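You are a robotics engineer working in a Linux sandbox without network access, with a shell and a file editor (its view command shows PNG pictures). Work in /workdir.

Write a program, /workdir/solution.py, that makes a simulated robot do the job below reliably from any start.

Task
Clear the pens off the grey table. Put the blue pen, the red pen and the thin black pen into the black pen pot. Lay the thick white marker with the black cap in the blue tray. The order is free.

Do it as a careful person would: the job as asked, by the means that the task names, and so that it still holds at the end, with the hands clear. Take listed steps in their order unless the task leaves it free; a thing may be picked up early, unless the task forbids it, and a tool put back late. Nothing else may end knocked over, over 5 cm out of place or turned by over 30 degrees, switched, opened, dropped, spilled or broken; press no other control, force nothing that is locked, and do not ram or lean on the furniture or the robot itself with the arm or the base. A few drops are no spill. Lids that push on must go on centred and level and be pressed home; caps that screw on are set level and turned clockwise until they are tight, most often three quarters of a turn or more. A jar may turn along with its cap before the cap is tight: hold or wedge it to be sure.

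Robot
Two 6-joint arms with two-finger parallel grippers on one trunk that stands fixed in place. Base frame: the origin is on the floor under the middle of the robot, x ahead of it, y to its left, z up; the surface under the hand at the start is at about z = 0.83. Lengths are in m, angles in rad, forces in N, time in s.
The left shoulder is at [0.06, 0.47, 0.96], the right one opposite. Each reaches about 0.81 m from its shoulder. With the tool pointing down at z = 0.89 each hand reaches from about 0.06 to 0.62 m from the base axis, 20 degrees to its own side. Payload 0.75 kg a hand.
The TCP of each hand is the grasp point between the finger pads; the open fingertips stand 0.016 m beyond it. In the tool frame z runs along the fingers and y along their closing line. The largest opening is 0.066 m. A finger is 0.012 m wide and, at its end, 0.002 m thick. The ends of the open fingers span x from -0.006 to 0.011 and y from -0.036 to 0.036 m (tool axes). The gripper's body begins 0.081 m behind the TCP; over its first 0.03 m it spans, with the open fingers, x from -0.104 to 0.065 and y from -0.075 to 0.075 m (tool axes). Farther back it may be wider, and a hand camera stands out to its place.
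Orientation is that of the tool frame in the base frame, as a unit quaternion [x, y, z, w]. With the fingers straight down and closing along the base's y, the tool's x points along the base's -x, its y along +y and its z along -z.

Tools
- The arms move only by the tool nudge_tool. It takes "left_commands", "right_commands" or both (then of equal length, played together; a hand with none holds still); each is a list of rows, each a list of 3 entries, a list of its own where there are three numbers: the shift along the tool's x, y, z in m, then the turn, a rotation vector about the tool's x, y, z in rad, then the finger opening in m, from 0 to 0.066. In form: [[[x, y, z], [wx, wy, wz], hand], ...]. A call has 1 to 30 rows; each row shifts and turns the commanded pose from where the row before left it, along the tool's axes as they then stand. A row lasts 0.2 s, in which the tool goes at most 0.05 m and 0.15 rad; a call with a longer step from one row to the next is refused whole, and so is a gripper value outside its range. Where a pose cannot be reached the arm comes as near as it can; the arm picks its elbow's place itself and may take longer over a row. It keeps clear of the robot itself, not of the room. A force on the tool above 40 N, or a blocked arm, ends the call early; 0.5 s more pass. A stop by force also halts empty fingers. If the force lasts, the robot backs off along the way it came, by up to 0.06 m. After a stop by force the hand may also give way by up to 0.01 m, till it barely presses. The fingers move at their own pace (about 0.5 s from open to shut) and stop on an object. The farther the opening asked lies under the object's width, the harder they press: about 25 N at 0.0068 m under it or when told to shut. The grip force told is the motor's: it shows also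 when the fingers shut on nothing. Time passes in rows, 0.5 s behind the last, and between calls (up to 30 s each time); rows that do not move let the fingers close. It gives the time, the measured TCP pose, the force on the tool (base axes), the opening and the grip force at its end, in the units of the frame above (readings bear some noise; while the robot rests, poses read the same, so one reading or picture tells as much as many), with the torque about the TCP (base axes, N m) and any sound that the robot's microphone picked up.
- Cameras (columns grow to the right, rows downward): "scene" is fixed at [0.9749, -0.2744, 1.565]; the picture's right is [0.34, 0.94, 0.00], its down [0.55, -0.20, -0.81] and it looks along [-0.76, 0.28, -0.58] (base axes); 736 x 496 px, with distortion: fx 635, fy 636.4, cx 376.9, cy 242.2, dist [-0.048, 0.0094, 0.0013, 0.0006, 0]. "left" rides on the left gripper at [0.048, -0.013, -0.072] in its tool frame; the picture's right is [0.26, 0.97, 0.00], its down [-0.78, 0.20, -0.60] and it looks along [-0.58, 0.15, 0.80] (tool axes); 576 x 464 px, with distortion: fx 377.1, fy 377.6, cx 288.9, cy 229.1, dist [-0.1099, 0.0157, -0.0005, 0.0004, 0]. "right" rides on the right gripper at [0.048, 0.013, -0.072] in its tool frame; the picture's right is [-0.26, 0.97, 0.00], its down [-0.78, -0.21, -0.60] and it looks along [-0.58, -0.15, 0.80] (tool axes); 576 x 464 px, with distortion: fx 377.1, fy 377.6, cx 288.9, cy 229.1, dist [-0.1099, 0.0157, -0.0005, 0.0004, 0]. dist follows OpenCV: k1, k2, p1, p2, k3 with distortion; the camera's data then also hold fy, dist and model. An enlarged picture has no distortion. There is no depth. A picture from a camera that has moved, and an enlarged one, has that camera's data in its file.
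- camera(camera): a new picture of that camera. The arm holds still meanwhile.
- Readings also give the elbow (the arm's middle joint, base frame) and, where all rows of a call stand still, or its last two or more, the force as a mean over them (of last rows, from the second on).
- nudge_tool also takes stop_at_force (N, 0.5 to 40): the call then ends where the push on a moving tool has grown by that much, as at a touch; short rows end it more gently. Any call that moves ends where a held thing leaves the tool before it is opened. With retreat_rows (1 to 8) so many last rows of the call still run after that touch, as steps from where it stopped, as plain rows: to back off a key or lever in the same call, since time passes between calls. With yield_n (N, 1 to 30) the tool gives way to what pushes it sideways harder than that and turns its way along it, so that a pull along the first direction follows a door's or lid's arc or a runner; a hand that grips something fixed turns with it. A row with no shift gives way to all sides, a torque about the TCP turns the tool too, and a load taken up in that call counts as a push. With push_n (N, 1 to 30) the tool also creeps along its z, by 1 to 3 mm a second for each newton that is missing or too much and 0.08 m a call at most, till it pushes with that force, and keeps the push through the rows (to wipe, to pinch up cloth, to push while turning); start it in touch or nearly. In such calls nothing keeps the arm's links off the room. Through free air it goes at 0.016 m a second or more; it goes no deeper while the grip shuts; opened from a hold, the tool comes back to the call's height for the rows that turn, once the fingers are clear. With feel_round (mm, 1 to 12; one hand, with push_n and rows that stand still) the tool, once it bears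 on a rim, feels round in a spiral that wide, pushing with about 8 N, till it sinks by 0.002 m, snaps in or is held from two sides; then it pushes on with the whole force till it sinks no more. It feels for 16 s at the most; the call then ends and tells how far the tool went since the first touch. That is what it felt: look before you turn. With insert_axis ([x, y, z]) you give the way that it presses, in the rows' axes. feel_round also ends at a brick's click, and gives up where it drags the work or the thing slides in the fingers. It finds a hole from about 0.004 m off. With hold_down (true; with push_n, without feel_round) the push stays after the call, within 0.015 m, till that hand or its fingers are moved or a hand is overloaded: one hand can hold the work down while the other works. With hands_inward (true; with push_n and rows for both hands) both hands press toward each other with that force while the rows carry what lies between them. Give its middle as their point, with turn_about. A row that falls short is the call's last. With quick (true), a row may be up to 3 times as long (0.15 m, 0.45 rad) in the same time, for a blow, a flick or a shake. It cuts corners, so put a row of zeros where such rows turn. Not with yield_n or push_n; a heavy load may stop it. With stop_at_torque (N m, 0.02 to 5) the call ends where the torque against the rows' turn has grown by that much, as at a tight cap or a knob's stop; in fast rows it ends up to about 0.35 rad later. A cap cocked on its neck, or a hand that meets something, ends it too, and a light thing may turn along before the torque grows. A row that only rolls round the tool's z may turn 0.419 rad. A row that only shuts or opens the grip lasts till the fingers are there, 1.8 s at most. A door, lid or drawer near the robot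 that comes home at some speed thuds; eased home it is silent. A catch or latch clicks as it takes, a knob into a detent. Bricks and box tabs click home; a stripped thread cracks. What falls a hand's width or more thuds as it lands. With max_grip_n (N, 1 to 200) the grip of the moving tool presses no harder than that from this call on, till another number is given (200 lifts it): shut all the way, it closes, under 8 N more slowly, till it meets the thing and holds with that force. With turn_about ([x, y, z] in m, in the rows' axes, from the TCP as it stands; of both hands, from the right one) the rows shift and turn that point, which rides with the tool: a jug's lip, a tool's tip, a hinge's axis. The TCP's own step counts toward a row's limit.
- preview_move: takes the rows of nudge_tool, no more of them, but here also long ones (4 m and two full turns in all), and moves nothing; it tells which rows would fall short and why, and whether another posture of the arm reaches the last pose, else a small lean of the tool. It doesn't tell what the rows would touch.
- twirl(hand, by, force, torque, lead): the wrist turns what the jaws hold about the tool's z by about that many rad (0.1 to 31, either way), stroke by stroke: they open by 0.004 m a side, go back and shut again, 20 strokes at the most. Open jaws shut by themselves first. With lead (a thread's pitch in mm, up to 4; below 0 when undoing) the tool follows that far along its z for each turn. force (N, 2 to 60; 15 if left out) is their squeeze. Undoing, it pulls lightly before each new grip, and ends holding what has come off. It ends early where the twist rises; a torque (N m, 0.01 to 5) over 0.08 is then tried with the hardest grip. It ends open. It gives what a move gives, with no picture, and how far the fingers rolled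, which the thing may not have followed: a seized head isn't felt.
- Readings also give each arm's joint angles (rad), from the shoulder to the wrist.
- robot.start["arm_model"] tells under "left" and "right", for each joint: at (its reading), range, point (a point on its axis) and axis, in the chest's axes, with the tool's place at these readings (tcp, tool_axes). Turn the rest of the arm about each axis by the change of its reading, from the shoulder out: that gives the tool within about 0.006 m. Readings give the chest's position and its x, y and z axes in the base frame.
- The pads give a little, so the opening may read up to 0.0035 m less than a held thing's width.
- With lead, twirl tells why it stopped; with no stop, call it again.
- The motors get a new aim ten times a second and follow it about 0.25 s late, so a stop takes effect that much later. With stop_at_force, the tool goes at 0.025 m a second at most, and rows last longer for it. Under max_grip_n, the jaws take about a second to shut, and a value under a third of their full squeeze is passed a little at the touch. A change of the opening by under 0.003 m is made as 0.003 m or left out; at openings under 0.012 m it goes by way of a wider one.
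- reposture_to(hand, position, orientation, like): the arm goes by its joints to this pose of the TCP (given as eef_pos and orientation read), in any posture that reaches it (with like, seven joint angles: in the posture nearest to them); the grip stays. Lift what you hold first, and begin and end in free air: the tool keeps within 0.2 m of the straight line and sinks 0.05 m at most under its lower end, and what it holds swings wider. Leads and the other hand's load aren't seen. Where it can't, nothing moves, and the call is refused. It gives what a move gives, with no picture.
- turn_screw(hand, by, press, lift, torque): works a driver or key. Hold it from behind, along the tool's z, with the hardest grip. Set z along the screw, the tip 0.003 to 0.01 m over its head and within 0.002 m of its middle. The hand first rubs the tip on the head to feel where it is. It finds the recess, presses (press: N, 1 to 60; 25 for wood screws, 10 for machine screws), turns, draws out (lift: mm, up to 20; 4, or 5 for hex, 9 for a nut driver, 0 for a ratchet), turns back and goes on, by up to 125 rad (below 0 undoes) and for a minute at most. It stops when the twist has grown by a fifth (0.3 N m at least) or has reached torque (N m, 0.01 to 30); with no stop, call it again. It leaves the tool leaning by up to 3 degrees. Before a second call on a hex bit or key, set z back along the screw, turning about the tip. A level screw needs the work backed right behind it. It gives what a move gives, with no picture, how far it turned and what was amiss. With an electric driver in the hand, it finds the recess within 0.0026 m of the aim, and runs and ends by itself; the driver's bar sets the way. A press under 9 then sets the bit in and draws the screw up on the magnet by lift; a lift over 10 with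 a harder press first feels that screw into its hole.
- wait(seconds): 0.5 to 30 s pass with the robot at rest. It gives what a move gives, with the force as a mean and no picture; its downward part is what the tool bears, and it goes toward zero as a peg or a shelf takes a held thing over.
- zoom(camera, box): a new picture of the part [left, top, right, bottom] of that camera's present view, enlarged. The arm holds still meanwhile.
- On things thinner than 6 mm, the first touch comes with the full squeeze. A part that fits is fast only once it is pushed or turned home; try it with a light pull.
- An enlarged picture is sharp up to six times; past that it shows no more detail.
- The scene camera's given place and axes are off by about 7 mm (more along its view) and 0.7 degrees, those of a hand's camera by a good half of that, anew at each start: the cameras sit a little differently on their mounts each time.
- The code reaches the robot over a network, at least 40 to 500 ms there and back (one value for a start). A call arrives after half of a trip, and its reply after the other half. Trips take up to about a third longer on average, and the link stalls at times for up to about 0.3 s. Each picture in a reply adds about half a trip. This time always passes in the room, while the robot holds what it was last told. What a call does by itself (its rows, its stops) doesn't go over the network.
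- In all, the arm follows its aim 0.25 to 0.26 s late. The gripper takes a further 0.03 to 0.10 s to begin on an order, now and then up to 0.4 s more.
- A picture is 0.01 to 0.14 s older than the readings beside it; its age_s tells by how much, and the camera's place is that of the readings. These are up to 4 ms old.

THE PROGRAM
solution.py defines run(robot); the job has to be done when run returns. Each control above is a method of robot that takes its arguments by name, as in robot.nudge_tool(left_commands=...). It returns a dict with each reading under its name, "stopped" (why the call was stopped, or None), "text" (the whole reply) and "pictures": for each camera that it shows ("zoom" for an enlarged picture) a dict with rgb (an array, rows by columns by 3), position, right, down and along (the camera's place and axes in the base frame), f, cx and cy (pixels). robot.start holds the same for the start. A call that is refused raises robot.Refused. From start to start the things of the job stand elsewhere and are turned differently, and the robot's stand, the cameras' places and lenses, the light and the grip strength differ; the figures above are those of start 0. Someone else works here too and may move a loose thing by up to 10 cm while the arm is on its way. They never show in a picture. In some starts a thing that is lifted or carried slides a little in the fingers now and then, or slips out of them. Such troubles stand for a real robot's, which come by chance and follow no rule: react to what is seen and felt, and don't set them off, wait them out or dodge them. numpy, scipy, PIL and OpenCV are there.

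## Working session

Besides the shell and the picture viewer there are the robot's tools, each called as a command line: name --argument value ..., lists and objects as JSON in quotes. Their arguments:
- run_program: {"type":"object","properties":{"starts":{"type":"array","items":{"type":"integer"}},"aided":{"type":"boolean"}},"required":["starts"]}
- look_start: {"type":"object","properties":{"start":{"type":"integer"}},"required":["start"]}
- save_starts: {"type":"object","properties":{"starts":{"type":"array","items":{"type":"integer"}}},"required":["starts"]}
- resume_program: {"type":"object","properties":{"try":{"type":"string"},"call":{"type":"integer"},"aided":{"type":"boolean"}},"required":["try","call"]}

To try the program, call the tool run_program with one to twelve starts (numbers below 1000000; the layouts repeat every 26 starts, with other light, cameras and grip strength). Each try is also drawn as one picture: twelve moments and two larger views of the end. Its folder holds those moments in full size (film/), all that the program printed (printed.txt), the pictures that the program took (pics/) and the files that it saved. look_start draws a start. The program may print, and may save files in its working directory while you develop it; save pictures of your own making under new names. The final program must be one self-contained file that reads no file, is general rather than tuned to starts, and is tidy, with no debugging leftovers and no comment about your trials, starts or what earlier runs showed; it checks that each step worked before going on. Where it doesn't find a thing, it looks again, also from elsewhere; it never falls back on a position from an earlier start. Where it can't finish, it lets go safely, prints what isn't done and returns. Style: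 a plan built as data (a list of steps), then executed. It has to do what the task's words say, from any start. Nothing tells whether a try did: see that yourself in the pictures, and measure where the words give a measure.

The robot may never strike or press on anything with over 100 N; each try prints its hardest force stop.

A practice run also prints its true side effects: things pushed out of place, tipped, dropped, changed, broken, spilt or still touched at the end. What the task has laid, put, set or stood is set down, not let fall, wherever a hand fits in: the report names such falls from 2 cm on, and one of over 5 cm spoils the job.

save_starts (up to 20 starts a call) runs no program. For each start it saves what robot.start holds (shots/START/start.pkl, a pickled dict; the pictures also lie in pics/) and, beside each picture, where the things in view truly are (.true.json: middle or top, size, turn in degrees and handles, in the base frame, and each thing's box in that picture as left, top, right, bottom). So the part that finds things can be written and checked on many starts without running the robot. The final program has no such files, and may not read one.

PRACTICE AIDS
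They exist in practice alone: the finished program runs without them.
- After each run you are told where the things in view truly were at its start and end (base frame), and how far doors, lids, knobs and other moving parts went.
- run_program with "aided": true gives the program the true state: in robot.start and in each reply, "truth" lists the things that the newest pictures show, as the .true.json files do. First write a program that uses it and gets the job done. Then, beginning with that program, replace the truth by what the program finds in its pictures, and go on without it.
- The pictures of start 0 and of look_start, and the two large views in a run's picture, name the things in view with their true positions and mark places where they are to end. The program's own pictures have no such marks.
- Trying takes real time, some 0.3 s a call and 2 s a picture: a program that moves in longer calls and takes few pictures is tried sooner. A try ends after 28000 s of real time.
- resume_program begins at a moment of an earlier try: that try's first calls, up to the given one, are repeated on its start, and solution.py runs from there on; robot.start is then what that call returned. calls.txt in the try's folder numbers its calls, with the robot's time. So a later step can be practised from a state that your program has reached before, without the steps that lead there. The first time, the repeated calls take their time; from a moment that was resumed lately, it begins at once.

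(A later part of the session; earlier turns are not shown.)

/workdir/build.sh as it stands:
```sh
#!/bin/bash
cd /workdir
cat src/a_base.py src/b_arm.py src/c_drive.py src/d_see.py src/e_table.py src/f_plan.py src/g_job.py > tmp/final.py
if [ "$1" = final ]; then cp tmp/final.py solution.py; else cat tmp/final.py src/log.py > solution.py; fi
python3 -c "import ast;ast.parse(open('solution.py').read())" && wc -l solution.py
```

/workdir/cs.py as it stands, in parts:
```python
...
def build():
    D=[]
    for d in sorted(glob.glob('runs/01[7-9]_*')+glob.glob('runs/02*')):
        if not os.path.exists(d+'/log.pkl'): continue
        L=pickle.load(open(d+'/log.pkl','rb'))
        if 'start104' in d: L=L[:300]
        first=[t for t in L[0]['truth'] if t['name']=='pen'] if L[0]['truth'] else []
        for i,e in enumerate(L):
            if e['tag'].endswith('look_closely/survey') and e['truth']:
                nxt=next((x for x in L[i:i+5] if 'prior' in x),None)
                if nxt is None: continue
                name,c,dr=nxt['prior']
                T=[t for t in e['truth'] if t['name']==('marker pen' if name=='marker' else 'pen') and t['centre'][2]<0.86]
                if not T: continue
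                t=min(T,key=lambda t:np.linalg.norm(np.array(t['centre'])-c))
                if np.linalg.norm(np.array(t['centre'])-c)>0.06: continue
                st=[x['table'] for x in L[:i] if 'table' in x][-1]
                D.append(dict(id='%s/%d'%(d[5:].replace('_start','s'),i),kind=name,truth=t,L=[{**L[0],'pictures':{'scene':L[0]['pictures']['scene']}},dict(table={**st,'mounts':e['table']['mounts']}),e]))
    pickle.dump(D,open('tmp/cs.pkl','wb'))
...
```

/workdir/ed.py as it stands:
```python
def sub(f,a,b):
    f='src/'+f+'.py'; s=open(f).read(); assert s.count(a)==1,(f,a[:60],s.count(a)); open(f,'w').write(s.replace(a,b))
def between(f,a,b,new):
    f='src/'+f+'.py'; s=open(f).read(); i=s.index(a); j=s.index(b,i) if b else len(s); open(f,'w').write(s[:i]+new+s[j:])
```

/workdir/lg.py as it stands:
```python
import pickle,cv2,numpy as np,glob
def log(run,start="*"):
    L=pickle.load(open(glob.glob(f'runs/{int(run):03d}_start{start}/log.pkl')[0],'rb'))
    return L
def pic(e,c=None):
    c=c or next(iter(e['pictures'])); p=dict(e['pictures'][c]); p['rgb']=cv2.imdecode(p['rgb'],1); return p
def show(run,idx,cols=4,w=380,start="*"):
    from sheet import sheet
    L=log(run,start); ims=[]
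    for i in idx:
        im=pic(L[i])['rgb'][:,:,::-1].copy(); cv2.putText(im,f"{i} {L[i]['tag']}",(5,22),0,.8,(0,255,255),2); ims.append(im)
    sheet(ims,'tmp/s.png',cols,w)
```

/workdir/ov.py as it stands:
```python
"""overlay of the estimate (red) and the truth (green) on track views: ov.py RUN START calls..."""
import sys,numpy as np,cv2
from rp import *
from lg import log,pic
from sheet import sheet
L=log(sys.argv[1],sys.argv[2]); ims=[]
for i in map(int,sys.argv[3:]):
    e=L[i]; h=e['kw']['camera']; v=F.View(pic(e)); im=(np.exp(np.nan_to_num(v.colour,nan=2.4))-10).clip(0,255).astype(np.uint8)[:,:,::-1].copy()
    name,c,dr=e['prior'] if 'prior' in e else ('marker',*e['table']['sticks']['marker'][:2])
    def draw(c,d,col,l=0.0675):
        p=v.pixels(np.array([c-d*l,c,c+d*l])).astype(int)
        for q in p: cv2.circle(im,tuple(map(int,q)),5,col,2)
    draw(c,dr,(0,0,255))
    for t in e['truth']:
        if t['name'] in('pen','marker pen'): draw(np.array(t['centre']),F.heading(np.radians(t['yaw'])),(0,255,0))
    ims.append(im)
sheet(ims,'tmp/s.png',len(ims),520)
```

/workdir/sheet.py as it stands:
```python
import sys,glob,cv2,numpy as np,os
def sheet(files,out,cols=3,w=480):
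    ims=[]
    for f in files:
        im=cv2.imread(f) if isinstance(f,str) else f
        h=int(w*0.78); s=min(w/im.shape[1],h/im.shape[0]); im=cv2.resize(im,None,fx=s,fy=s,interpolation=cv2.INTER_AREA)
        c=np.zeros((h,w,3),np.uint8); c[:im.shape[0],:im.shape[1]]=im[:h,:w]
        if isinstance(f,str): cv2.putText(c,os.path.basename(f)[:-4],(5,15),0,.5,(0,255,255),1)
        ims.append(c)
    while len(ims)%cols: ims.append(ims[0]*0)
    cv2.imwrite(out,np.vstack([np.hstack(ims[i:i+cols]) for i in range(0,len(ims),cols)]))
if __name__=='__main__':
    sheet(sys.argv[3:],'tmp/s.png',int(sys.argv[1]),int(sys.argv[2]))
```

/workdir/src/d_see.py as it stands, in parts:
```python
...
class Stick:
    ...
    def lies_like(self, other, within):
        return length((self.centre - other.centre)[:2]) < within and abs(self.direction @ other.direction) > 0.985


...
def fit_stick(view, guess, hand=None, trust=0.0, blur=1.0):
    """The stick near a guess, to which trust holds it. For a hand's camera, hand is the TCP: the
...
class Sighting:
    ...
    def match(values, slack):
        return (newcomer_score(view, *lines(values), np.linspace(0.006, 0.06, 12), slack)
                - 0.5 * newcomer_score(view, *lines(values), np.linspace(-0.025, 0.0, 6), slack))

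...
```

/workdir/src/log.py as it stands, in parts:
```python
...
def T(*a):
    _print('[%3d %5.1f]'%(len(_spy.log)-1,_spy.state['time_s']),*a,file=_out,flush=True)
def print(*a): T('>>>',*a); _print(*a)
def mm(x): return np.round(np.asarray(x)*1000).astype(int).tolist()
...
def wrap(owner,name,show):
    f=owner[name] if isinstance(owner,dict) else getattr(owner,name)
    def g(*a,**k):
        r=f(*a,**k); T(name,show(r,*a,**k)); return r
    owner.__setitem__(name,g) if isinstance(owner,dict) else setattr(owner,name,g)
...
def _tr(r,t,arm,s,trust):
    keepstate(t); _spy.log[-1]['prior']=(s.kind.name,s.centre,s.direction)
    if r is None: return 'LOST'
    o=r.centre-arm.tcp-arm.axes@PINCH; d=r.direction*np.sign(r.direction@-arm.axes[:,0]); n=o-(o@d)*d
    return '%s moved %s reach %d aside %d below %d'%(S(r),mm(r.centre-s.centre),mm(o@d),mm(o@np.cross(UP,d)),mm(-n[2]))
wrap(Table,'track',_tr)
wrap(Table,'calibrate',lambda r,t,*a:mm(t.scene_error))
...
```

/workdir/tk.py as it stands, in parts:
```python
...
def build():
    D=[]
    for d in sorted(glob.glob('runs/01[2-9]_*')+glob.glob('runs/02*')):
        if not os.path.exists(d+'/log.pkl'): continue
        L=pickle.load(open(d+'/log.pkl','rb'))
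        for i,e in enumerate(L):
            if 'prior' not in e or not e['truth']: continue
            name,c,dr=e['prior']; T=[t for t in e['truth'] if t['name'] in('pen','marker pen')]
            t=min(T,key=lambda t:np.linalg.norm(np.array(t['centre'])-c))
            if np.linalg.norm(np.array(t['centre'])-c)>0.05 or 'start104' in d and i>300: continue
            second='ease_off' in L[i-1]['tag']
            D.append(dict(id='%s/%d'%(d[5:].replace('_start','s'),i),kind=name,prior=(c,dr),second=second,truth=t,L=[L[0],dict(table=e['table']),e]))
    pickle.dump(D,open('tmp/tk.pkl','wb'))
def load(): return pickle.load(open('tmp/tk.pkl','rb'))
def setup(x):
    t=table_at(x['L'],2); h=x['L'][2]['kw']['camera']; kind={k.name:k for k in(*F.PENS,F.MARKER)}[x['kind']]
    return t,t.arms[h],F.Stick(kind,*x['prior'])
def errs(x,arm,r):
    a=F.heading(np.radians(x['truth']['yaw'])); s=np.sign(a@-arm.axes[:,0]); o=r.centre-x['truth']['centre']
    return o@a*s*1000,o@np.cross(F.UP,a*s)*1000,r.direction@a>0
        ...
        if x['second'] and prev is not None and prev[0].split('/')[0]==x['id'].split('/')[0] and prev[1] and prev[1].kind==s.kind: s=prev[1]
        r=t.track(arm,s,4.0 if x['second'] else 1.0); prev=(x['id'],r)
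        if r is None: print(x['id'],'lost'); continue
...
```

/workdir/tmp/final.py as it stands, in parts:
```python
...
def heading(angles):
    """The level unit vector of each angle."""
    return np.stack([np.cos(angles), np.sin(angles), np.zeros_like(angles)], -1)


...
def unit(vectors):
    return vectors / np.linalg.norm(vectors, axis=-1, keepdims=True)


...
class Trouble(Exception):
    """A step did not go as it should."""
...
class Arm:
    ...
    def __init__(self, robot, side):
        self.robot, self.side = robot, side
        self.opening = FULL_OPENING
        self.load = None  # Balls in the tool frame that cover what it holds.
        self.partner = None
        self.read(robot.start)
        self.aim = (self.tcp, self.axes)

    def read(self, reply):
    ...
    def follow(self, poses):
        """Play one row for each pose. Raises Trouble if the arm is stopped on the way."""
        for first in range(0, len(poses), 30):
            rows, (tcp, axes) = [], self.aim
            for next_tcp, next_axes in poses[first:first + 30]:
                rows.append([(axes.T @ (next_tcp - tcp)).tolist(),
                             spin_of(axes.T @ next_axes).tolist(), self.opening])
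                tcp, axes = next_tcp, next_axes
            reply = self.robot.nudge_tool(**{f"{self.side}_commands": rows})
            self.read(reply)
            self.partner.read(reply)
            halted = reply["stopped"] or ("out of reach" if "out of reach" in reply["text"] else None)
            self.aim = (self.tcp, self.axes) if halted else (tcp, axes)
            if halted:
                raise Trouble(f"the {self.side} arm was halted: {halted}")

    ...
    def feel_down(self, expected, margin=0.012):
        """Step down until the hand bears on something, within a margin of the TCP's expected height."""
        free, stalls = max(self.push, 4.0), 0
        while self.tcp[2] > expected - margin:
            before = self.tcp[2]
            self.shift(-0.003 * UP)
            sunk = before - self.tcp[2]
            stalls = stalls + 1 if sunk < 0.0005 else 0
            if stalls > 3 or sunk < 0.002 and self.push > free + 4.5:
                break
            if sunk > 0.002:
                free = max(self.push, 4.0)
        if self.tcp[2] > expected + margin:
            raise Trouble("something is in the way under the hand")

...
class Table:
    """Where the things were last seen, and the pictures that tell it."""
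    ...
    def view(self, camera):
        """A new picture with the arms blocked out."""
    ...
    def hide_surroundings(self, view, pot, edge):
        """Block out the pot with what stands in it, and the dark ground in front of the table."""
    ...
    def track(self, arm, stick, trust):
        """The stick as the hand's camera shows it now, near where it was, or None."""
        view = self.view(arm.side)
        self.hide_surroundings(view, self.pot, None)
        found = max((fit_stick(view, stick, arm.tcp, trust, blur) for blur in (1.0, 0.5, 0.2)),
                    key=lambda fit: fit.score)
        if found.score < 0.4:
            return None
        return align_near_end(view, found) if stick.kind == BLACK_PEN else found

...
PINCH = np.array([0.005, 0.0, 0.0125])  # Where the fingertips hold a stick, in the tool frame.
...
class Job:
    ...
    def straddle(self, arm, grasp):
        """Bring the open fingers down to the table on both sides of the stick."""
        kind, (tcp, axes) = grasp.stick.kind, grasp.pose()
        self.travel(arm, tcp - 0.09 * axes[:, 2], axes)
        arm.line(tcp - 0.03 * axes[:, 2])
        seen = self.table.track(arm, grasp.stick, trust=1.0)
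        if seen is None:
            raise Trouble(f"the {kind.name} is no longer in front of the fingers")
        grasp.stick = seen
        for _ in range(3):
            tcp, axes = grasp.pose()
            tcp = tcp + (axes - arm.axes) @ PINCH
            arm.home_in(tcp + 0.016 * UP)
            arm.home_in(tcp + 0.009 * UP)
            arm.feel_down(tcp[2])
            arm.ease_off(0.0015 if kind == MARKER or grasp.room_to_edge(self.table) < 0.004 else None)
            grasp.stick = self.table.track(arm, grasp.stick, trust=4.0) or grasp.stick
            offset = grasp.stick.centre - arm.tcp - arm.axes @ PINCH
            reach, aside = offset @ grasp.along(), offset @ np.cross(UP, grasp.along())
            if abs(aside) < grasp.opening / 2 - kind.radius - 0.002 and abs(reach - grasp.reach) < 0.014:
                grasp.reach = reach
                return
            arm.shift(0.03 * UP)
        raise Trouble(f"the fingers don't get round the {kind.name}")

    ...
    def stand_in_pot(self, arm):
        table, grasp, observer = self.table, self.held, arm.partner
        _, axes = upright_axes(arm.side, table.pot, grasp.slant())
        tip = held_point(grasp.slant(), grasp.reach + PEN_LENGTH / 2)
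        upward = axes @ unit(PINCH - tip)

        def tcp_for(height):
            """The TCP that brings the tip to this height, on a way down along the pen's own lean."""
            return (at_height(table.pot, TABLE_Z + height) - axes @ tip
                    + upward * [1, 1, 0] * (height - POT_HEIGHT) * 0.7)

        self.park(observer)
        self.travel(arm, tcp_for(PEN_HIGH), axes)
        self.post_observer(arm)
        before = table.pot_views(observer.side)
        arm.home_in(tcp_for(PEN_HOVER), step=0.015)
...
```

```bash
cd /workdir && python3 - <<'E'
from ed import *
sub('e_table','''        """The stick as the hand's camera shows it now, near where it was, or None."""
''','''        """The stick as the hand's camera shows it now, near where it was. The farther off, the better
        it has to match."""
''')
sub('e_table','''        if found.score < 0.4:
            return None
''','''        if found.score < (0.4 if found.lies_like(stick, 0.015) else 0.55):
            raise Trouble(f"the {stick.kind.name} is no longer in front of the fingers")
''')
sub('g_job','''        seen = self.table.track(arm, grasp.stick, trust=1.0)
        if seen is None:
            raise Trouble(f"the {kind.name} is no longer in front of the fingers")
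        grasp.stick = seen
''','''        grasp.stick = self.table.track(arm, grasp.stick, trust=1.0)
''')
sub('g_job','trust=4.0) or grasp.stick','trust=4.0)')
sub('c_drive','''        self.read(robot.start)
        self.aim =''','''        self.read(robot.start)
        self.former_push = self.push  # Before its last move.
        self.aim =''')
sub('c_drive','''            reply = self.robot.nudge_tool(''','''            self.former_push = self.push
            reply = self.robot.nudge_tool(''')
sub('c_drive','''        while self.tcp[2] > expected - margin:
''','''        bearing_already = self.push > max(self.former_push, 4.0) + 10
        while self.tcp[2] > expected - margin and not bearing_already:
''')
sub('g_job','''        upward = axes @ unit(PINCH - tip)

''','''        upward = axes @ unit(PINCH - tip)
        aside = heading(2.4 * grasp.setbacks) * (0.008 if grasp.setbacks else 0.0)  # Past a pen in the way.

''')
sub('g_job','''TABLE_Z + height) - axes @ tip
''','''TABLE_Z + height) + aside - axes @ tip
''')
sub('log','''wrap(Table,'track',_tr)''','''_t0=Table.track
def _t1(t,arm,s,trust):
    try: r=_t0(t,arm,s,trust)
    except Trouble: T('track',_tr(None,t,arm,s,trust)); raise
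    T('track',_tr(r,t,arm,s,trust)); return r
Table.track=_t1''')
s=open('tk.py').read().replace("r=t.track(arm,s,4.0 if x['second'] else 1.0); prev=(x['id'],r)","r=trk(t,arm,s,4.0 if x['second'] else 1.0); prev=(x['id'],r)").replace("def load()","def trk(t,*a):\n    try: return t.track(*a)\n    except F.Trouble: return None\ndef load()").replace("L=[L[0],","L=[{**L[0],'pictures':{'scene':L[0]['pictures']['scene']}},")
open('tk.py','w').write(s)
E
./build.sh; time python3 tk.py build
```

```text
1634 solution.py
012s23/9 lost
012s23/195 lost
012s23/205 blue pen 16 -2 1 prior 16 score 0.49
014s33/116 lost
021s127/25 marker -40 3 0 prior -36 score 0.58
022s133/9 lost
022s133/222 marker -44 3 0 prior -42 score 0.72
('black pen', False) 83 along mean -0.7 sd 6.4 min -17 max 15 aside sd 7.1 same dir 0.64 score min 0.49 mean 0.80
('black pen', True) 82 along mean -1.6 sd 5.2 min -14 max 10 aside sd 7.4 same dir 0.62 score min 0.51 mean 0.78
('blue pen', False) 77 along mean 1.8 sd 4.9 min -8 max 20 aside sd 6.2 same dir 1.00 score min 0.50 mean 0.77
('blue pen', True) 77 along mean 1.7 sd 4.7 min -8 max 16 aside sd 5.7 same dir 1.00 score min 0.49 mean 0.74
('marker', False) 79 along mean -1.1 sd 7.7 min -42 max 12 aside sd 4.3 same dir 0.97 score min 0.53 mean 0.68
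('marker', True) 81 along mean -0.3 sd 7.7 min -44 max 12 aside sd 3.8 same dir 0.98 score min 0.55 mean 0.68
('red pen', False) 84 along mean 0.8 sd 5.6 min -12 max 15 aside sd 7.9 same dir 1.00 score min 0.56 mean 0.82
('red pen', True) 83 along mean 0.9 sd 5.3 min -12 max 14 aside sd 7.8 same dir 1.00 score min 0.61 mean 0.79
real	3m11.026s
user	3m11.132s
sys	0m3.596s
```

```bash
cd /workdir && cat > tmp/q.py <<'E'
import sys; sys.path.insert(0,'.')
from tk import *
for x in load():
    if x['id'] in('012s23/9','012s23/195','014s33/116','012s23/205'):
        t,arm,s=setup(x); v=t.view(arm.side); t.hide_surroundings(v,t.pot,None)
        r=max((F.fit_stick(v,s,arm.tcp,1.0,b) for b in(1,.5,.2)),key=lambda f:f.score)
        print(x['id'],x['kind'],x['second'],'prior err',np.round(errs(x,arm,s)),'fit err',np.round(errs(x,arm,r)),'%.2f'%r.score,mm(r.centre-s.centre),r.direction@s.direction)
E
python3 tmp/q.py; python3 ov.py 12 23 195 205
```

```text
012s23/9 marker False prior err [26. 23.  0.] fit err [21. 22.  0.] 0.12 [5, -1, -10] 0.9942381298324963
012s23/195 blue pen False prior err [ 11. -19.   1.] fit err [14. -2.  1.] 0.55 [7, 16, -2] 0.9856743279728041
012s23/205 blue pen True prior err [16. -3.  1.] fit err [16. -2.  1.] 0.49 [0, 1, 2] 0.999810455996377
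014s33/116 black pen False prior err [30. 33.  0.] fit err [ 8. 12.  0.] 0.39 [-2, -30, 2] 0.9960098577698762
```

View /workdir/tmp/s.png

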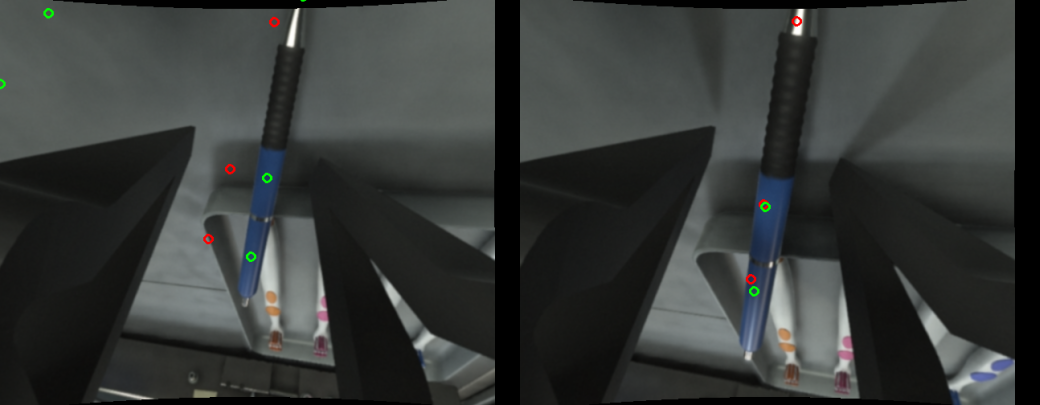

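```bash
cd /workdir && python3 - <<'E'
from ed import *
sub('e_table','''        """The stick as the hand's camera shows it now, near where it was. The farther off, the better
        it has to match."""
''','''        """The stick as the hand's camera shows it now, near where it was."""
''')
sub('e_table','''(0.4 if found.lies_like(stick, 0.015) else 0.55):''','0.4:')
E
./build.sh
```

```text
1633 solution.py
```

run_program --starts '[142,143,144,145,146,147,148,149,150,151,152,153]' --aided true

```text
start 142: the program ran to its end; ended at 464 s after 288 calls; force stops 0; side effects: none; picture: runs/023_start142/film.png
truly, at the start (base frame, m): pen middle [0.349, 0.223, 0.835], turned 77.0 degrees; pen pot middle [0.305, 0.078, 0.878], turned -121.0 degrees; pen middle [0.413, 0.186, 0.835], turned 83.0 degrees; pen middle [0.306, -0.206, 0.835], turned -1.0 degrees; marker pen middle [0.312, -0.099, 0.839], turned 61.0 degrees; blue tray top [0.347, -0.341, 0.832], turned -72.0 degrees; blue tray middle [0.347, -0.341, 0.841], turned -72.0 degrees; blank pink-grip toothbrush middle [0.622, 0.071, 0.843], turned 0.0 degrees; blank orange-grip toothbrush middle [0.625, 0.033, 0.843], turned -1.0 degrees; blank green-grip toothbrush middle [0.627, 0.109, 0.843], turned 0.0 degrees; grey tray middle [0.625, 0.09, 0.841], turned -90.0 degrees; blank toothbrush middle [0.622, 0.147, 0.843], turned -1.0 degrees
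truly, at the end (base frame, m): pen middle [0.31, 0.072, 0.893], turned -10.0 degrees; pen pot middle [0.303, 0.078, 0.878], turned -120.0 degrees; pen middle [0.311, 0.06, 0.896], turned -3.0 degrees; pen middle [0.313, 0.083, 0.893], turned -13.0 degrees; marker pen middle [0.343, -0.342, 0.843], turned 23.0 degrees; blue tray top [0.347, -0.341, 0.832], turned -72.0 degrees; blue tray middle [0.347, -0.341, 0.841], turned -72.0 degrees; sponge middle [0.57, -0.54, 0.846]; hex key middle [0.575, -0.63, 0.832], turned -10.0 degrees; belt switch middle [0.59, -0.735, 0.9], turned to 0.0 degrees (shut 0.0, open 60.0)
truly, parts that move: belt switch turns from 0 (shut) to 60 (open) degrees: 0 at the start, 0 to 0 on the way, 0 at the end
Could not put the blue pen into the pen pot: the left arm was halted: stopped in row 4 (left hand): the held thing left the tool; the commanded pose is now the measured one.
Could not put the red pen into the pen pot: the right arm was halted: stopped in row 4 (right hand): the held thing left the tool; the commanded pose is now the measured one.
Beginning again with the red pen: the pen doesn't go into the pot.
Done.
calls 289 time 462.9

start 143: the program ran to its end; ended at 353 s after 238 calls; force stops 0; side effects: none; picture: runs/023_start143/film.png
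truly, at the start (base frame, m): pen middle [0.327, 0.347, 0.835], turned -146.0 degrees; pen pot middle [0.263, 0.005, 0.878], turned 13.0 degrees; pen middle [0.289, 0.202, 0.835], turned -82.0 degrees; pen middle [0.365, -0.197, 0.835], turned -61.0 degrees; marker pen middle [0.237, -0.131, 0.839], turned -131.0 degrees; blue tray top [0.288, -0.406, 0.832], turned 88.0 degrees; sponge middle [0.52, -0.49, 0.846]; blue tray middle [0.288, -0.406, 0.841], turned 88.0 degrees; hex key middle [0.525, -0.58, 0.832], turned -10.0 degrees; belt switch middle [0.54, -0.685, 0.9], turned to 0.0 degrees (shut 0.0, open 60.0); belt speed dial middle [0.54, -0.75, 0.9], turned to 0.0 degrees (shut 0.0, open 120.0); blank pink-grip toothbrush middle [0.572, 0.121, 0.843], turned 0.0 degrees; blank orange-grip toothbrush middle [0.575, 0.083, 0.843], turned -1.0 degrees; grey tray middle [0.575, 0.14, 0.841], turned -90.0 degrees; blank green-grip toothbrush middle [0.577, 0.159, 0.843], turned 0.0 degrees; blank toothbrush middle [0.572, 0.197, 0.843], turned -1.0 degrees
truly, at the end (base frame, m): pen middle [0.262, -0.02, 0.901], turned -73.0 degrees; pen pot middle [0.263, 0.005, 0.878], turned 13.0 degrees; pen middle [0.269, 0.003, 0.892], turned 142.0 degrees; pen middle [0.285, 0.011, 0.901], turned -3.0 degrees; marker pen middle [0.285, -0.409, 0.843], turned 174.0 degrees; blue tray top [0.288, -0.406, 0.832], turned 88.0 degrees; blue tray middle [0.288, -0.406, 0.841], turned 88.0 degrees; sponge middle [0.52, -0.49, 0.846]; belt switch middle [0.54, -0.685, 0.9], turned to 0.0 degrees (shut 0.0, open 60.0); hex key middle [0.525, -0.58, 0.832], turned -10.0 degrees; belt speed dial middle [0.54, -0.75, 0.9], turned to 0.0 degrees (shut 0.0, open 120.0)
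truly, parts that move: belt switch turns from 0 (shut) to 60 (open) degrees: 0 at the start, 0 to 0 on the way, 0 at the end; belt speed dial turns from 0 (shut) to 120 (open) degrees: 0 at the start, 0 to 0 on the way, 0 at the end; lamp switch turns from 0 (shut) to 60 (open) degrees: 60 at the start, 60 to 60 on the way, 60 at the end
Beginning again with the blue pen: the pot is not where it was.
Done.
calls 239 time 352.2

start 144: the program ran to its end; ended at 607 s after 343 calls; force stops 0; side effects: none; picture: runs/023_start144/film.png
truly, at the start (base frame, m): pen middle [0.466, 0.249, 0.835], turned -91.0 degrees; pen pot middle [0.293, 0.062, 0.878], turned -180.0 degrees; pen middle [0.374, 0.208, 0.835], turned 88.0 degrees; pen middle [0.44, -0.154, 0.835], turned 139.0 degrees; marker pen middle [0.304, -0.077, 0.839], turned -88.0 degrees; blue tray top [0.36, -0.435, 0.832], turned 41.0 degrees; blue tray middle [0.36, -0.435, 0.841], turned 41.0 degrees; blank pink-grip toothbrush middle [0.622, 0.071, 0.843], turned 0.0 degrees; blank orange-grip toothbrush middle [0.625, 0.033, 0.843], turned -1.0 degrees; blank green-grip toothbrush middle [0.627, 0.109, 0.843], turned 0.0 degrees; blank toothbrush middle [0.622, 0.147, 0.843], turned -1.0 degrees; grey tray middle [0.625, 0.09, 0.841], turned -90.0 degrees
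truly, at the end (base frame, m): pen middle [0.3, 0.058, 0.892], turned -172.0 degrees; pen pot middle [0.292, 0.059, 0.878], turned -178.0 degrees; pen middle [0.301, 0.045, 0.895], turned 6.0 degrees; pen middle [0.298, 0.067, 0.893], turned 11.0 degrees; marker pen middle [0.368, -0.397, 0.843], turned -51.0 degrees; blue tray top [0.36, -0.435, 0.832], turned 41.0 degrees; blue tray middle [0.36, -0.435, 0.841], turned 41.0 degrees
truly, parts that move: belt switch turns from 0 (shut) to 60 (open) degrees: 0 at the start, 0 to 0 on the way, 0 at the end
Beginning again with the red pen: the pen doesn't go into the pot.
Beginning again with the red pen: the pot is not where it was.
Beginning again with the blue pen: the pen doesn't go into the pot.
Could not put the blue pen into the pen pot: the pen lies beside the pot.
Could not put the blue pen into the pen pot: the blue pen is not where it was seen.
Done.
calls 344 time 606.7

start 145: the program ran to its end; ended at 315 s after 217 calls; force stops 0; side effects: none; picture: runs/023_start145/film.png
truly, at the start (base frame, m): pen middle [0.223, 0.085, 0.835], turned 108.0 degrees; pen pot middle [0.353, -0.168, 0.878], turned -169.0 degrees; pen middle [0.386, 0.238, 0.835], turned -87.0 degrees; pen middle [0.243, -0.117, 0.835], turned 88.0 degrees; marker pen middle [0.28, -0.21, 0.839], turned -90.0 degrees; blue tray top [0.459, -0.361, 0.832], turned -53.0 degrees; blue tray middle [0.459, -0.361, 0.841], turned -53.0 degrees; blank pink-grip toothbrush middle [0.572, 0.021, 0.843], turned 0.0 degrees; blank toothbrush middle [0.572, 0.097, 0.843], turned -1.0 degrees; blank green-grip toothbrush middle [0.577, 0.059, 0.843], turned 0.0 degrees; blank orange-grip toothbrush middle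 [0.575, -0.017, 0.843], turned -1.0 degrees; grey tray middle [0.575, 0.04, 0.841], turned -90.0 degrees
truly, at the end (base frame, m): pen middle [0.36, -0.154, 0.892], turned -154.0 degrees; pen pot middle [0.357, -0.165, 0.878], turned -166.0 degrees; pen middle [0.341, -0.162, 0.897], turned -41.0 degrees; pen middle [0.372, -0.172, 0.893], turned -141.0 degrees; marker pen middle [0.467, -0.357, 0.843], turned -141.0 degrees; blue tray top [0.459, -0.361, 0.832], turned -53.0 degrees; blue tray middle [0.459, -0.361, 0.841], turned -53.0 degrees; sponge middle [0.52, -0.59, 0.846]; hex key middle [0.525, -0.68, 0.832], turned -10.0 degrees; belt switch middle [0.54, -0.785, 0.9], turned to 0.0 degrees (shut 0.0, open 60.0)
truly, parts that move: belt switch turns from 0 (shut) to 60 (open) degrees: 0 at the start, 0 to 0 on the way, 0 at the end
Done.
calls 218 time 314.2

start 146: the program ran to its end; ended at 341 s after 228 calls; force stops 0; side effects: none; picture: runs/023_start146/film.png
truly, at the start (base frame, m): pen middle [0.318, 0.312, 0.835], turned -27.0 degrees; pen pot middle [0.316, 0.064, 0.878], turned -70.0 degrees; pen middle [0.415, 0.261, 0.835], turned -91.0 degrees; pen middle [0.435, -0.149, 0.835], turned -173.0 degrees; marker pen middle [0.374, -0.066, 0.839], turned -134.0 degrees; blue tray top [0.463, -0.316, 0.832], turned 88.0 degrees; blue tray middle [0.463, -0.316, 0.841], turned 88.0 degrees; blank toothbrush middle [0.622, 0.147, 0.843], turned -1.0 degrees; blank green-grip toothbrush middle [0.627, 0.109, 0.843], turned 0.0 degrees; blank pink-grip toothbrush middle [0.622, 0.071, 0.843], turned 0.0 degrees; grey tray middle [0.625, 0.09, 0.841], turned -90.0 degrees; blank orange-grip toothbrush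 middle [0.625, 0.033, 0.843], turned -1.0 degrees
truly, at the end (base frame, m): pen middle [0.316, 0.084, 0.895], turned -147.0 degrees; pen pot middle [0.32, 0.067, 0.878], turned -70.0 degrees; pen middle [0.333, 0.064, 0.893], turned -137.0 degrees; pen middle [0.327, 0.072, 0.892], turned 45.0 degrees; marker pen middle [0.456, -0.307, 0.843], turned 180.0 degrees; blue tray top [0.463, -0.316, 0.832], turned 88.0 degrees; blue tray middle [0.463, -0.316, 0.841], turned 88.0 degrees; sponge middle [0.57, -0.54, 0.846]; hex key middle [0.575, -0.63, 0.832], turned -10.0 degrees
truly, parts that move: belt switch turns from 0 (shut) to 60 (open) degrees: 0 at the start, 0 to 0 on the way, 0 at the end
Could not lay the marker in the blue tray: the marker is no longer in front of the fingers.
Done.
calls 229 time 338.4

start 147: the program ran to its end; ended at 361 s after 259 calls; force stops 0; side effects: none; picture: runs/023_start147/film.png
truly, at the start (base frame, m): pen middle [0.26, 0.139, 0.835], turned 119.0 degrees; pen pot middle [0.406, 0.029, 0.878], turned -171.0 degrees; pen middle [0.431, 0.266, 0.835], turned -162.0 degrees; pen middle [0.233, -0.155, 0.835], turned -93.0 degrees; marker pen middle [0.369, -0.172, 0.839], turned -80.0 degrees; blue tray top [0.341, -0.398, 0.832], turned 6.0 degrees; blue tray middle [0.341, -0.398, 0.841], turned 6.0 degrees; blank pink-grip toothbrush middle [0.572, 0.071, 0.843], turned 0.0 degrees; blank toothbrush middle [0.572, 0.147, 0.843], turned -1.0 degrees; blank green-grip toothbrush middle [0.577, 0.109, 0.843], turned 0.0 degrees; grey tray middle [0.575, 0.09, 0.841], turned -90.0 degrees; blank orange-grip toothbrush middle [0.575, 0.033, 0.843], turned -1.0 degrees
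truly, at the end (base frame, m): pen middle [0.424, 0.024, 0.895], turned 37.0 degrees; pen pot middle [0.41, 0.031, 0.878], turned -172.0 degrees; pen middle [0.413, 0.019, 0.893], turned -31.0 degrees; pen middle [0.404, 0.036, 0.892], turned -12.0 degrees; marker pen middle [0.341, -0.407, 0.843], turned -84.0 degrees; blue tray top [0.341, -0.398, 0.832], turned 6.0 degrees; blue tray middle [0.341, -0.398, 0.841], turned 6.0 degrees; sponge middle [0.52, -0.54, 0.846]; hex key middle [0.525, -0.63, 0.832], turned -10.0 degrees; belt switch middle [0.54, -0.735, 0.9], turned to 0.0 degrees (shut 0.0, open 60.0)
truly, parts that move: belt switch turns from 0 (shut) to 60 (open) degrees: 0 at the start, 0 to 0 on the way, 0 at the end; belt speed dial turns from 0 (shut) to 120 (open) degrees: 0 at the start, 0 to 0 on the way, 0 at the end
Could not lay the marker in the blue tray: the marker is no longer in front of the fingers.
Beginning again with the red pen: the pen has swung round between the fingers.
Done.
calls 260 time 360.8

start 148: the program ran to its end; ended at 371 s after 270 calls; force stops 0; side effects: none; picture: runs/023_start148/film.png
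truly, at the start (base frame, m): pen middle [0.447, 0.344, 0.835], turned 150.0 degrees; pen pot middle [0.444, 0.047, 0.878], turned 29.0 degrees; pen middle [0.516, 0.247, 0.835], turned 5.0 degrees; pen middle [0.445, -0.112, 0.835], turned -82.0 degrees; marker pen middle [0.38, -0.096, 0.839], turned 87.0 degrees; blue tray top [0.488, -0.311, 0.832], turned -103.0 degrees; blue tray middle [0.488, -0.311, 0.841], turned -103.0 degrees
truly, at the end (base frame, m): pen middle [0.441, 0.035, 0.896], turned -6.0 degrees; pen pot middle [0.438, 0.041, 0.878], turned 41.0 degrees; pen middle [0.451, 0.046, 0.894], turned 141.0 degrees; pen middle [0.441, 0.026, 0.895], turned -138.0 degrees; marker pen middle [0.498, -0.32, 0.843], turned -15.0 degrees; blue tray top [0.488, -0.311, 0.832], turned -103.0 degrees; blue tray middle [0.488, -0.311, 0.841], turned -103.0 degrees
Could not lay the marker in the blue tray: the marker is no longer in front of the fingers.
Could not lay the marker in the blue tray: the marker is no longer in front of the fingers.
Done.
calls 271 time 368.9

start 149: the program ran to its end; ended at 360 s after 235 calls; force stops 0; side effects: none; picture: runs/023_start149/film.png
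truly, at the start (base frame, m): pen middle [0.303, 0.203, 0.835], turned -85.0 degrees; pen pot middle [0.303, 0.003, 0.878], turned 178.0 degrees; pen middle [0.415, 0.161, 0.835], turned -69.0 degrees; pen middle [0.501, -0.194, 0.835], turned 138.0 degrees; marker pen middle [0.422, -0.054, 0.839], turned -88.0 degrees; blue tray top [0.363, -0.402, 0.832], turned 53.0 degrees; blue tray middle [0.363, -0.402, 0.841], turned 53.0 degrees; blank pink-grip toothbrush middle [0.622, 0.071, 0.843], turned 0.0 degrees; blank toothbrush middle [0.622, 0.147, 0.843], turned -1.0 degrees; blank green-grip toothbrush middle [0.627, 0.109, 0.843], turned 0.0 degrees; grey tray middle [0.625, 0.09, 0.841], turned -90.0 degrees; blank orange-grip toothbrush middle [0.625, 0.033, 0.843], turned -1.0 degrees
truly, at the end (base frame, m): pen middle [0.309, -0.012, 0.893], turned 179.0 degrees; pen pot middle [0.302, 0.002, 0.878], turned 178.0 degrees; pen middle [0.311, 0.01, 0.893], turned 167.0 degrees; pen middle [0.306, -0.002, 0.895], turned -6.0 degrees; marker pen middle [0.362, -0.412, 0.843], turned -42.0 degrees; blue tray top [0.361, -0.402, 0.832], turned 52.0 degrees; blue tray middle [0.361, -0.402, 0.841], turned 52.0 degrees; sponge middle [0.57, -0.54, 0.846]; hex key middle [0.575, -0.63, 0.832], turned -10.0 degrees; belt switch middle [0.59, -0.735, 0.9], turned to 0.0 degrees (shut 0.0, open 60.0)
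truly, parts that move: belt switch turns from 0 (shut) to 60 (open) degrees: 0 at the start, 0 to 0 on the way, 0 at the end
Done.
calls 236 time 359.6

start 150: the program ran to its end; ended at 348 s after 223 calls; force stops 0; side effects: none; picture: runs/023_start150/film.png
truly, at the start (base frame, m): pen middle [0.343, 0.372, 0.835], turned 50.0 degrees; pen pot middle [0.492, 0.065, 0.878], turned -146.0 degrees; pen middle [0.486, 0.319, 0.835], turned -86.0 degrees; pen middle [0.503, -0.082, 0.835], turned 177.0 degrees; marker pen middle [0.299, -0.043, 0.839], turned 168.0 degrees; blue tray top [0.393, -0.319, 0.832], turned 80.0 degrees; blue tray middle [0.393, -0.319, 0.841], turned 80.0 degrees
truly, at the end (base frame, m): pen middle [0.49, 0.067, 0.892], turned 178.0 degrees; pen pot middle [0.483, 0.067, 0.878], turned -135.0 degrees; pen middle [0.495, 0.055, 0.894], turned 73.0 degrees; pen middle [0.469, 0.068, 0.893], turned -137.0 degrees; marker pen middle [0.39, -0.32, 0.843], turned -8.0 degrees; blue tray top [0.393, -0.319, 0.832], turned 80.0 degrees; blue tray middle [0.393, -0.319, 0.841], turned 80.0 degrees; belt switch middle [0.59, -0.585, 0.9], turned to 0.0 degrees (shut 0.0, open 60.0); belt speed dial middle [0.59, -0.65, 0.9], turned to 0.0 degrees (shut 0.0, open 120.0); sponge middle [0.57, -0.39, 0.846]; hex key middle [0.575, -0.48, 0.832], turned -10.0 degrees; lamp switch middle [0.59, -0.715, 0.9], turned to 60.0 degrees (shut 0.0, open 60.0)
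truly, parts that move: belt switch turns from 0 (shut) to 60 (open) degrees: 0 at the start, 0 to 0 on the way, 0 at the end; belt speed dial turns from 0 (shut) to 120 (open) degrees: 0 at the start, 0 to 0 on the way, 0 at the end; lamp switch turns from 0 (shut) to 60 (open) degrees: 60 at the start, 60 to 60 on the way, 60 at the end
Done.
calls 224 time 347.3

start 151: the program ran to its end; ended at 330 s after 238 calls; force stops 0; side effects: none; picture: runs/023_start151/film.png
truly, at the start (base frame, m): pen middle [0.251, 0.324, 0.835], turned -174.0 degrees; pen pot middle [0.447, -0.024, 0.878], turned -162.0 degrees; pen middle [0.38, 0.246, 0.835], turned 63.0 degrees; pen middle [0.331, 0.027, 0.835], turned 61.0 degrees; marker pen middle [0.319, -0.127, 0.839], turned 88.0 degrees; blue tray top [0.412, -0.301, 0.832], turned 88.0 degrees; sponge middle [0.52, -0.49, 0.846]; blue tray middle [0.412, -0.301, 0.841], turned 88.0 degrees; hex key middle [0.525, -0.58, 0.832], turned -10.0 degrees; belt switch middle [0.54, -0.685, 0.9], turned to 0.0 degrees (shut 0.0, open 60.0); blank toothbrush middle [0.572, 0.197, 0.843], turned -1.0 degrees; blank pink-grip toothbrush middle [0.572, 0.121, 0.843], turned 0.0 degrees; blank green-grip toothbrush middle [0.577, 0.159, 0.843], turned 0.0 degrees; belt speed dial middle [0.54, -0.75, 0.9], turned to 0.0 degrees (shut 0.0, open 120.0); grey tray middle [0.575, 0.14, 0.841], turned -90.0 degrees; blank orange-grip toothbrush middle [0.575, 0.083, 0.843], turned -1.0 degrees
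truly, at the end (base frame, m): pen middle [0.448, -0.035, 0.892], turned 142.0 degrees; pen pot middle [0.446, -0.024, 0.878], turned -162.0 degrees; pen middle [0.436, -0.016, 0.894], turned 23.0 degrees; pen middle [0.458, -0.028, 0.894], turned -144.0 degrees; marker pen middle [0.413, -0.313, 0.842], turned -3.0 degrees; blue tray top [0.411, -0.301, 0.832], turned 88.0 degrees; sponge middle [0.52, -0.49, 0.846]; blue tray middle [0.411, -0.301, 0.841], turned 88.0 degrees; belt switch middle [0.54, -0.685, 0.9], turned to 0.0 degrees (shut 0.0, open 60.0); hex key middle [0.525, -0.58, 0.832], turned -10.0 degrees; belt speed dial middle [0.54, -0.75, 0.9], turned to 0.0 degrees (shut 0.0, open 120.0)
truly, parts that move: belt switch turns from 0 (shut) to 60 (open) degrees: 0 at the start, 0 to 0 on the way, 0 at the end; belt speed dial turns from 0 (shut) to 120 (open) degrees: 0 at the start, 0 to 0 on the way, 0 at the end; lamp switch turns from 0 (shut) to 60 (open) degrees: 60 at the start, 60 to 60 on the way, 60 at the end
Could not lay the marker in the blue tray: the marker is no longer in front of the fingers.
Done.
calls 239 time 328.2

start 152: the program ran to its end; ended at 407 s after 261 calls; force stops 0; side effects: none; picture: runs/023_start152/film.png
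truly, at the start (base frame, m): pen middle [0.255, 0.081, 0.835], turned 55.0 degrees; pen pot middle [0.414, -0.118, 0.878], turned 170.0 degrees; pen middle [0.388, 0.082, 0.835], turned 36.0 degrees; pen middle [0.469, -0.256, 0.835], turned -58.0 degrees; marker pen middle [0.265, -0.267, 0.839], turned -50.0 degrees; blue tray top [0.281, -0.49, 0.832], turned -4.0 degrees; blue tray middle [0.281, -0.49, 0.841], turned -4.0 degrees; sponge middle [0.52, -0.59, 0.846]
truly, at the end (base frame, m): pen middle [0.421, -0.112, 0.893], turned 178.0 degrees; pen pot middle [0.414, -0.117, 0.878], turned 170.0 degrees; pen middle [0.421, -0.122, 0.893], turned 178.0 degrees; pen middle [0.43, -0.102, 0.899], turned -9.0 degrees; marker pen middle [0.281, -0.491, 0.843], turned 88.0 degrees; blue tray top [0.28, -0.49, 0.832], turned -4.0 degrees; blue tray middle [0.28, -0.49, 0.841], turned -4.0 degrees; sponge middle [0.52, -0.59, 0.846]; belt switch middle [0.54, -0.785, 0.9], turned to 0.0 degrees (shut 0.0, open 60.0); hex key middle [0.525, -0.68, 0.832], turned -10.0 degrees; belt speed dial middle [0.54, -0.85, 0.9], turned to 0.0 degrees (shut 0.0, open 120.0)
truly, parts that move: belt switch turns from 0 (shut) to 60 (open) degrees: 0 at the start, 0 to 0 on the way, 0 at the end; belt speed dial turns from 0 (shut) to 120 (open) degrees: 0 at the start, 0 to 0 on the way, 0 at the end
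Done.
calls 262 time 406.8

start 153: the program ran to its end; ended at 454 s after 266 calls; force stops 0; side effects: none; picture: runs/023_start153/film.png
truly, at the start (base frame, m): pen middle [0.332, 0.317, 0.835], turned -96.0 degrees; pen pot middle [0.328, 0.101, 0.878], turned -16.0 degrees; pen middle [0.389, 0.292, 0.835], turned 108.0 degrees; pen middle [0.418, -0.102, 0.835], turned -9.0 degrees; marker pen middle [0.265, -0.007, 0.839], turned 149.0 degrees; blue tray top [0.326, -0.322, 0.832], turned 0.0 degrees; blank pink-grip toothbrush middle [0.572, 0.171, 0.843], turned 0.0 degrees; blue tray middle [0.326, -0.322, 0.841], turned 0.0 degrees; blank orange-grip toothbrush middle [0.575, 0.133, 0.843], turned -1.0 degrees; blank green-grip toothbrush middle [0.577, 0.209, 0.843], turned 0.0 degrees; grey tray middle [0.575, 0.19, 0.841], turned -90.0 degrees; blank toothbrush middle [0.572, 0.247, 0.843], turned -1.0 degrees
truly, at the end (base frame, m): pen middle [0.329, 0.089, 0.894], turned 156.0 degrees; pen pot middle [0.327, 0.101, 0.878], turned -15.0 degrees; pen middle [0.304, 0.113, 0.903], turned 8.0 degrees; pen middle [0.333, 0.098, 0.893], turned 160.0 degrees; marker pen middle [0.317, -0.318, 0.843], turned 98.0 degrees; blue tray top [0.326, -0.322, 0.832], turned 0.0 degrees
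truly, parts that move: belt speed dial turns from 0 (shut) to 120 (open) degrees: 0 at the start, 0 to 0 on the way, 0 at the end; belt switch turns from 0 (shut) to 60 (open) degrees: 0 at the start, 0 to 0 on the way, 0 at the end
Could not put the black pen into the pen pot: the left arm was halted: stopped in row 4 (left hand): the held thing left the tool; the commanded pose is now the measured one.
Could not put the black pen into the pen pot: the left arm was halted: stopped in row 4 (left hand): the held thing left the tool; the commanded pose is now the measured one.
Done.
calls 267 time 453.5
```

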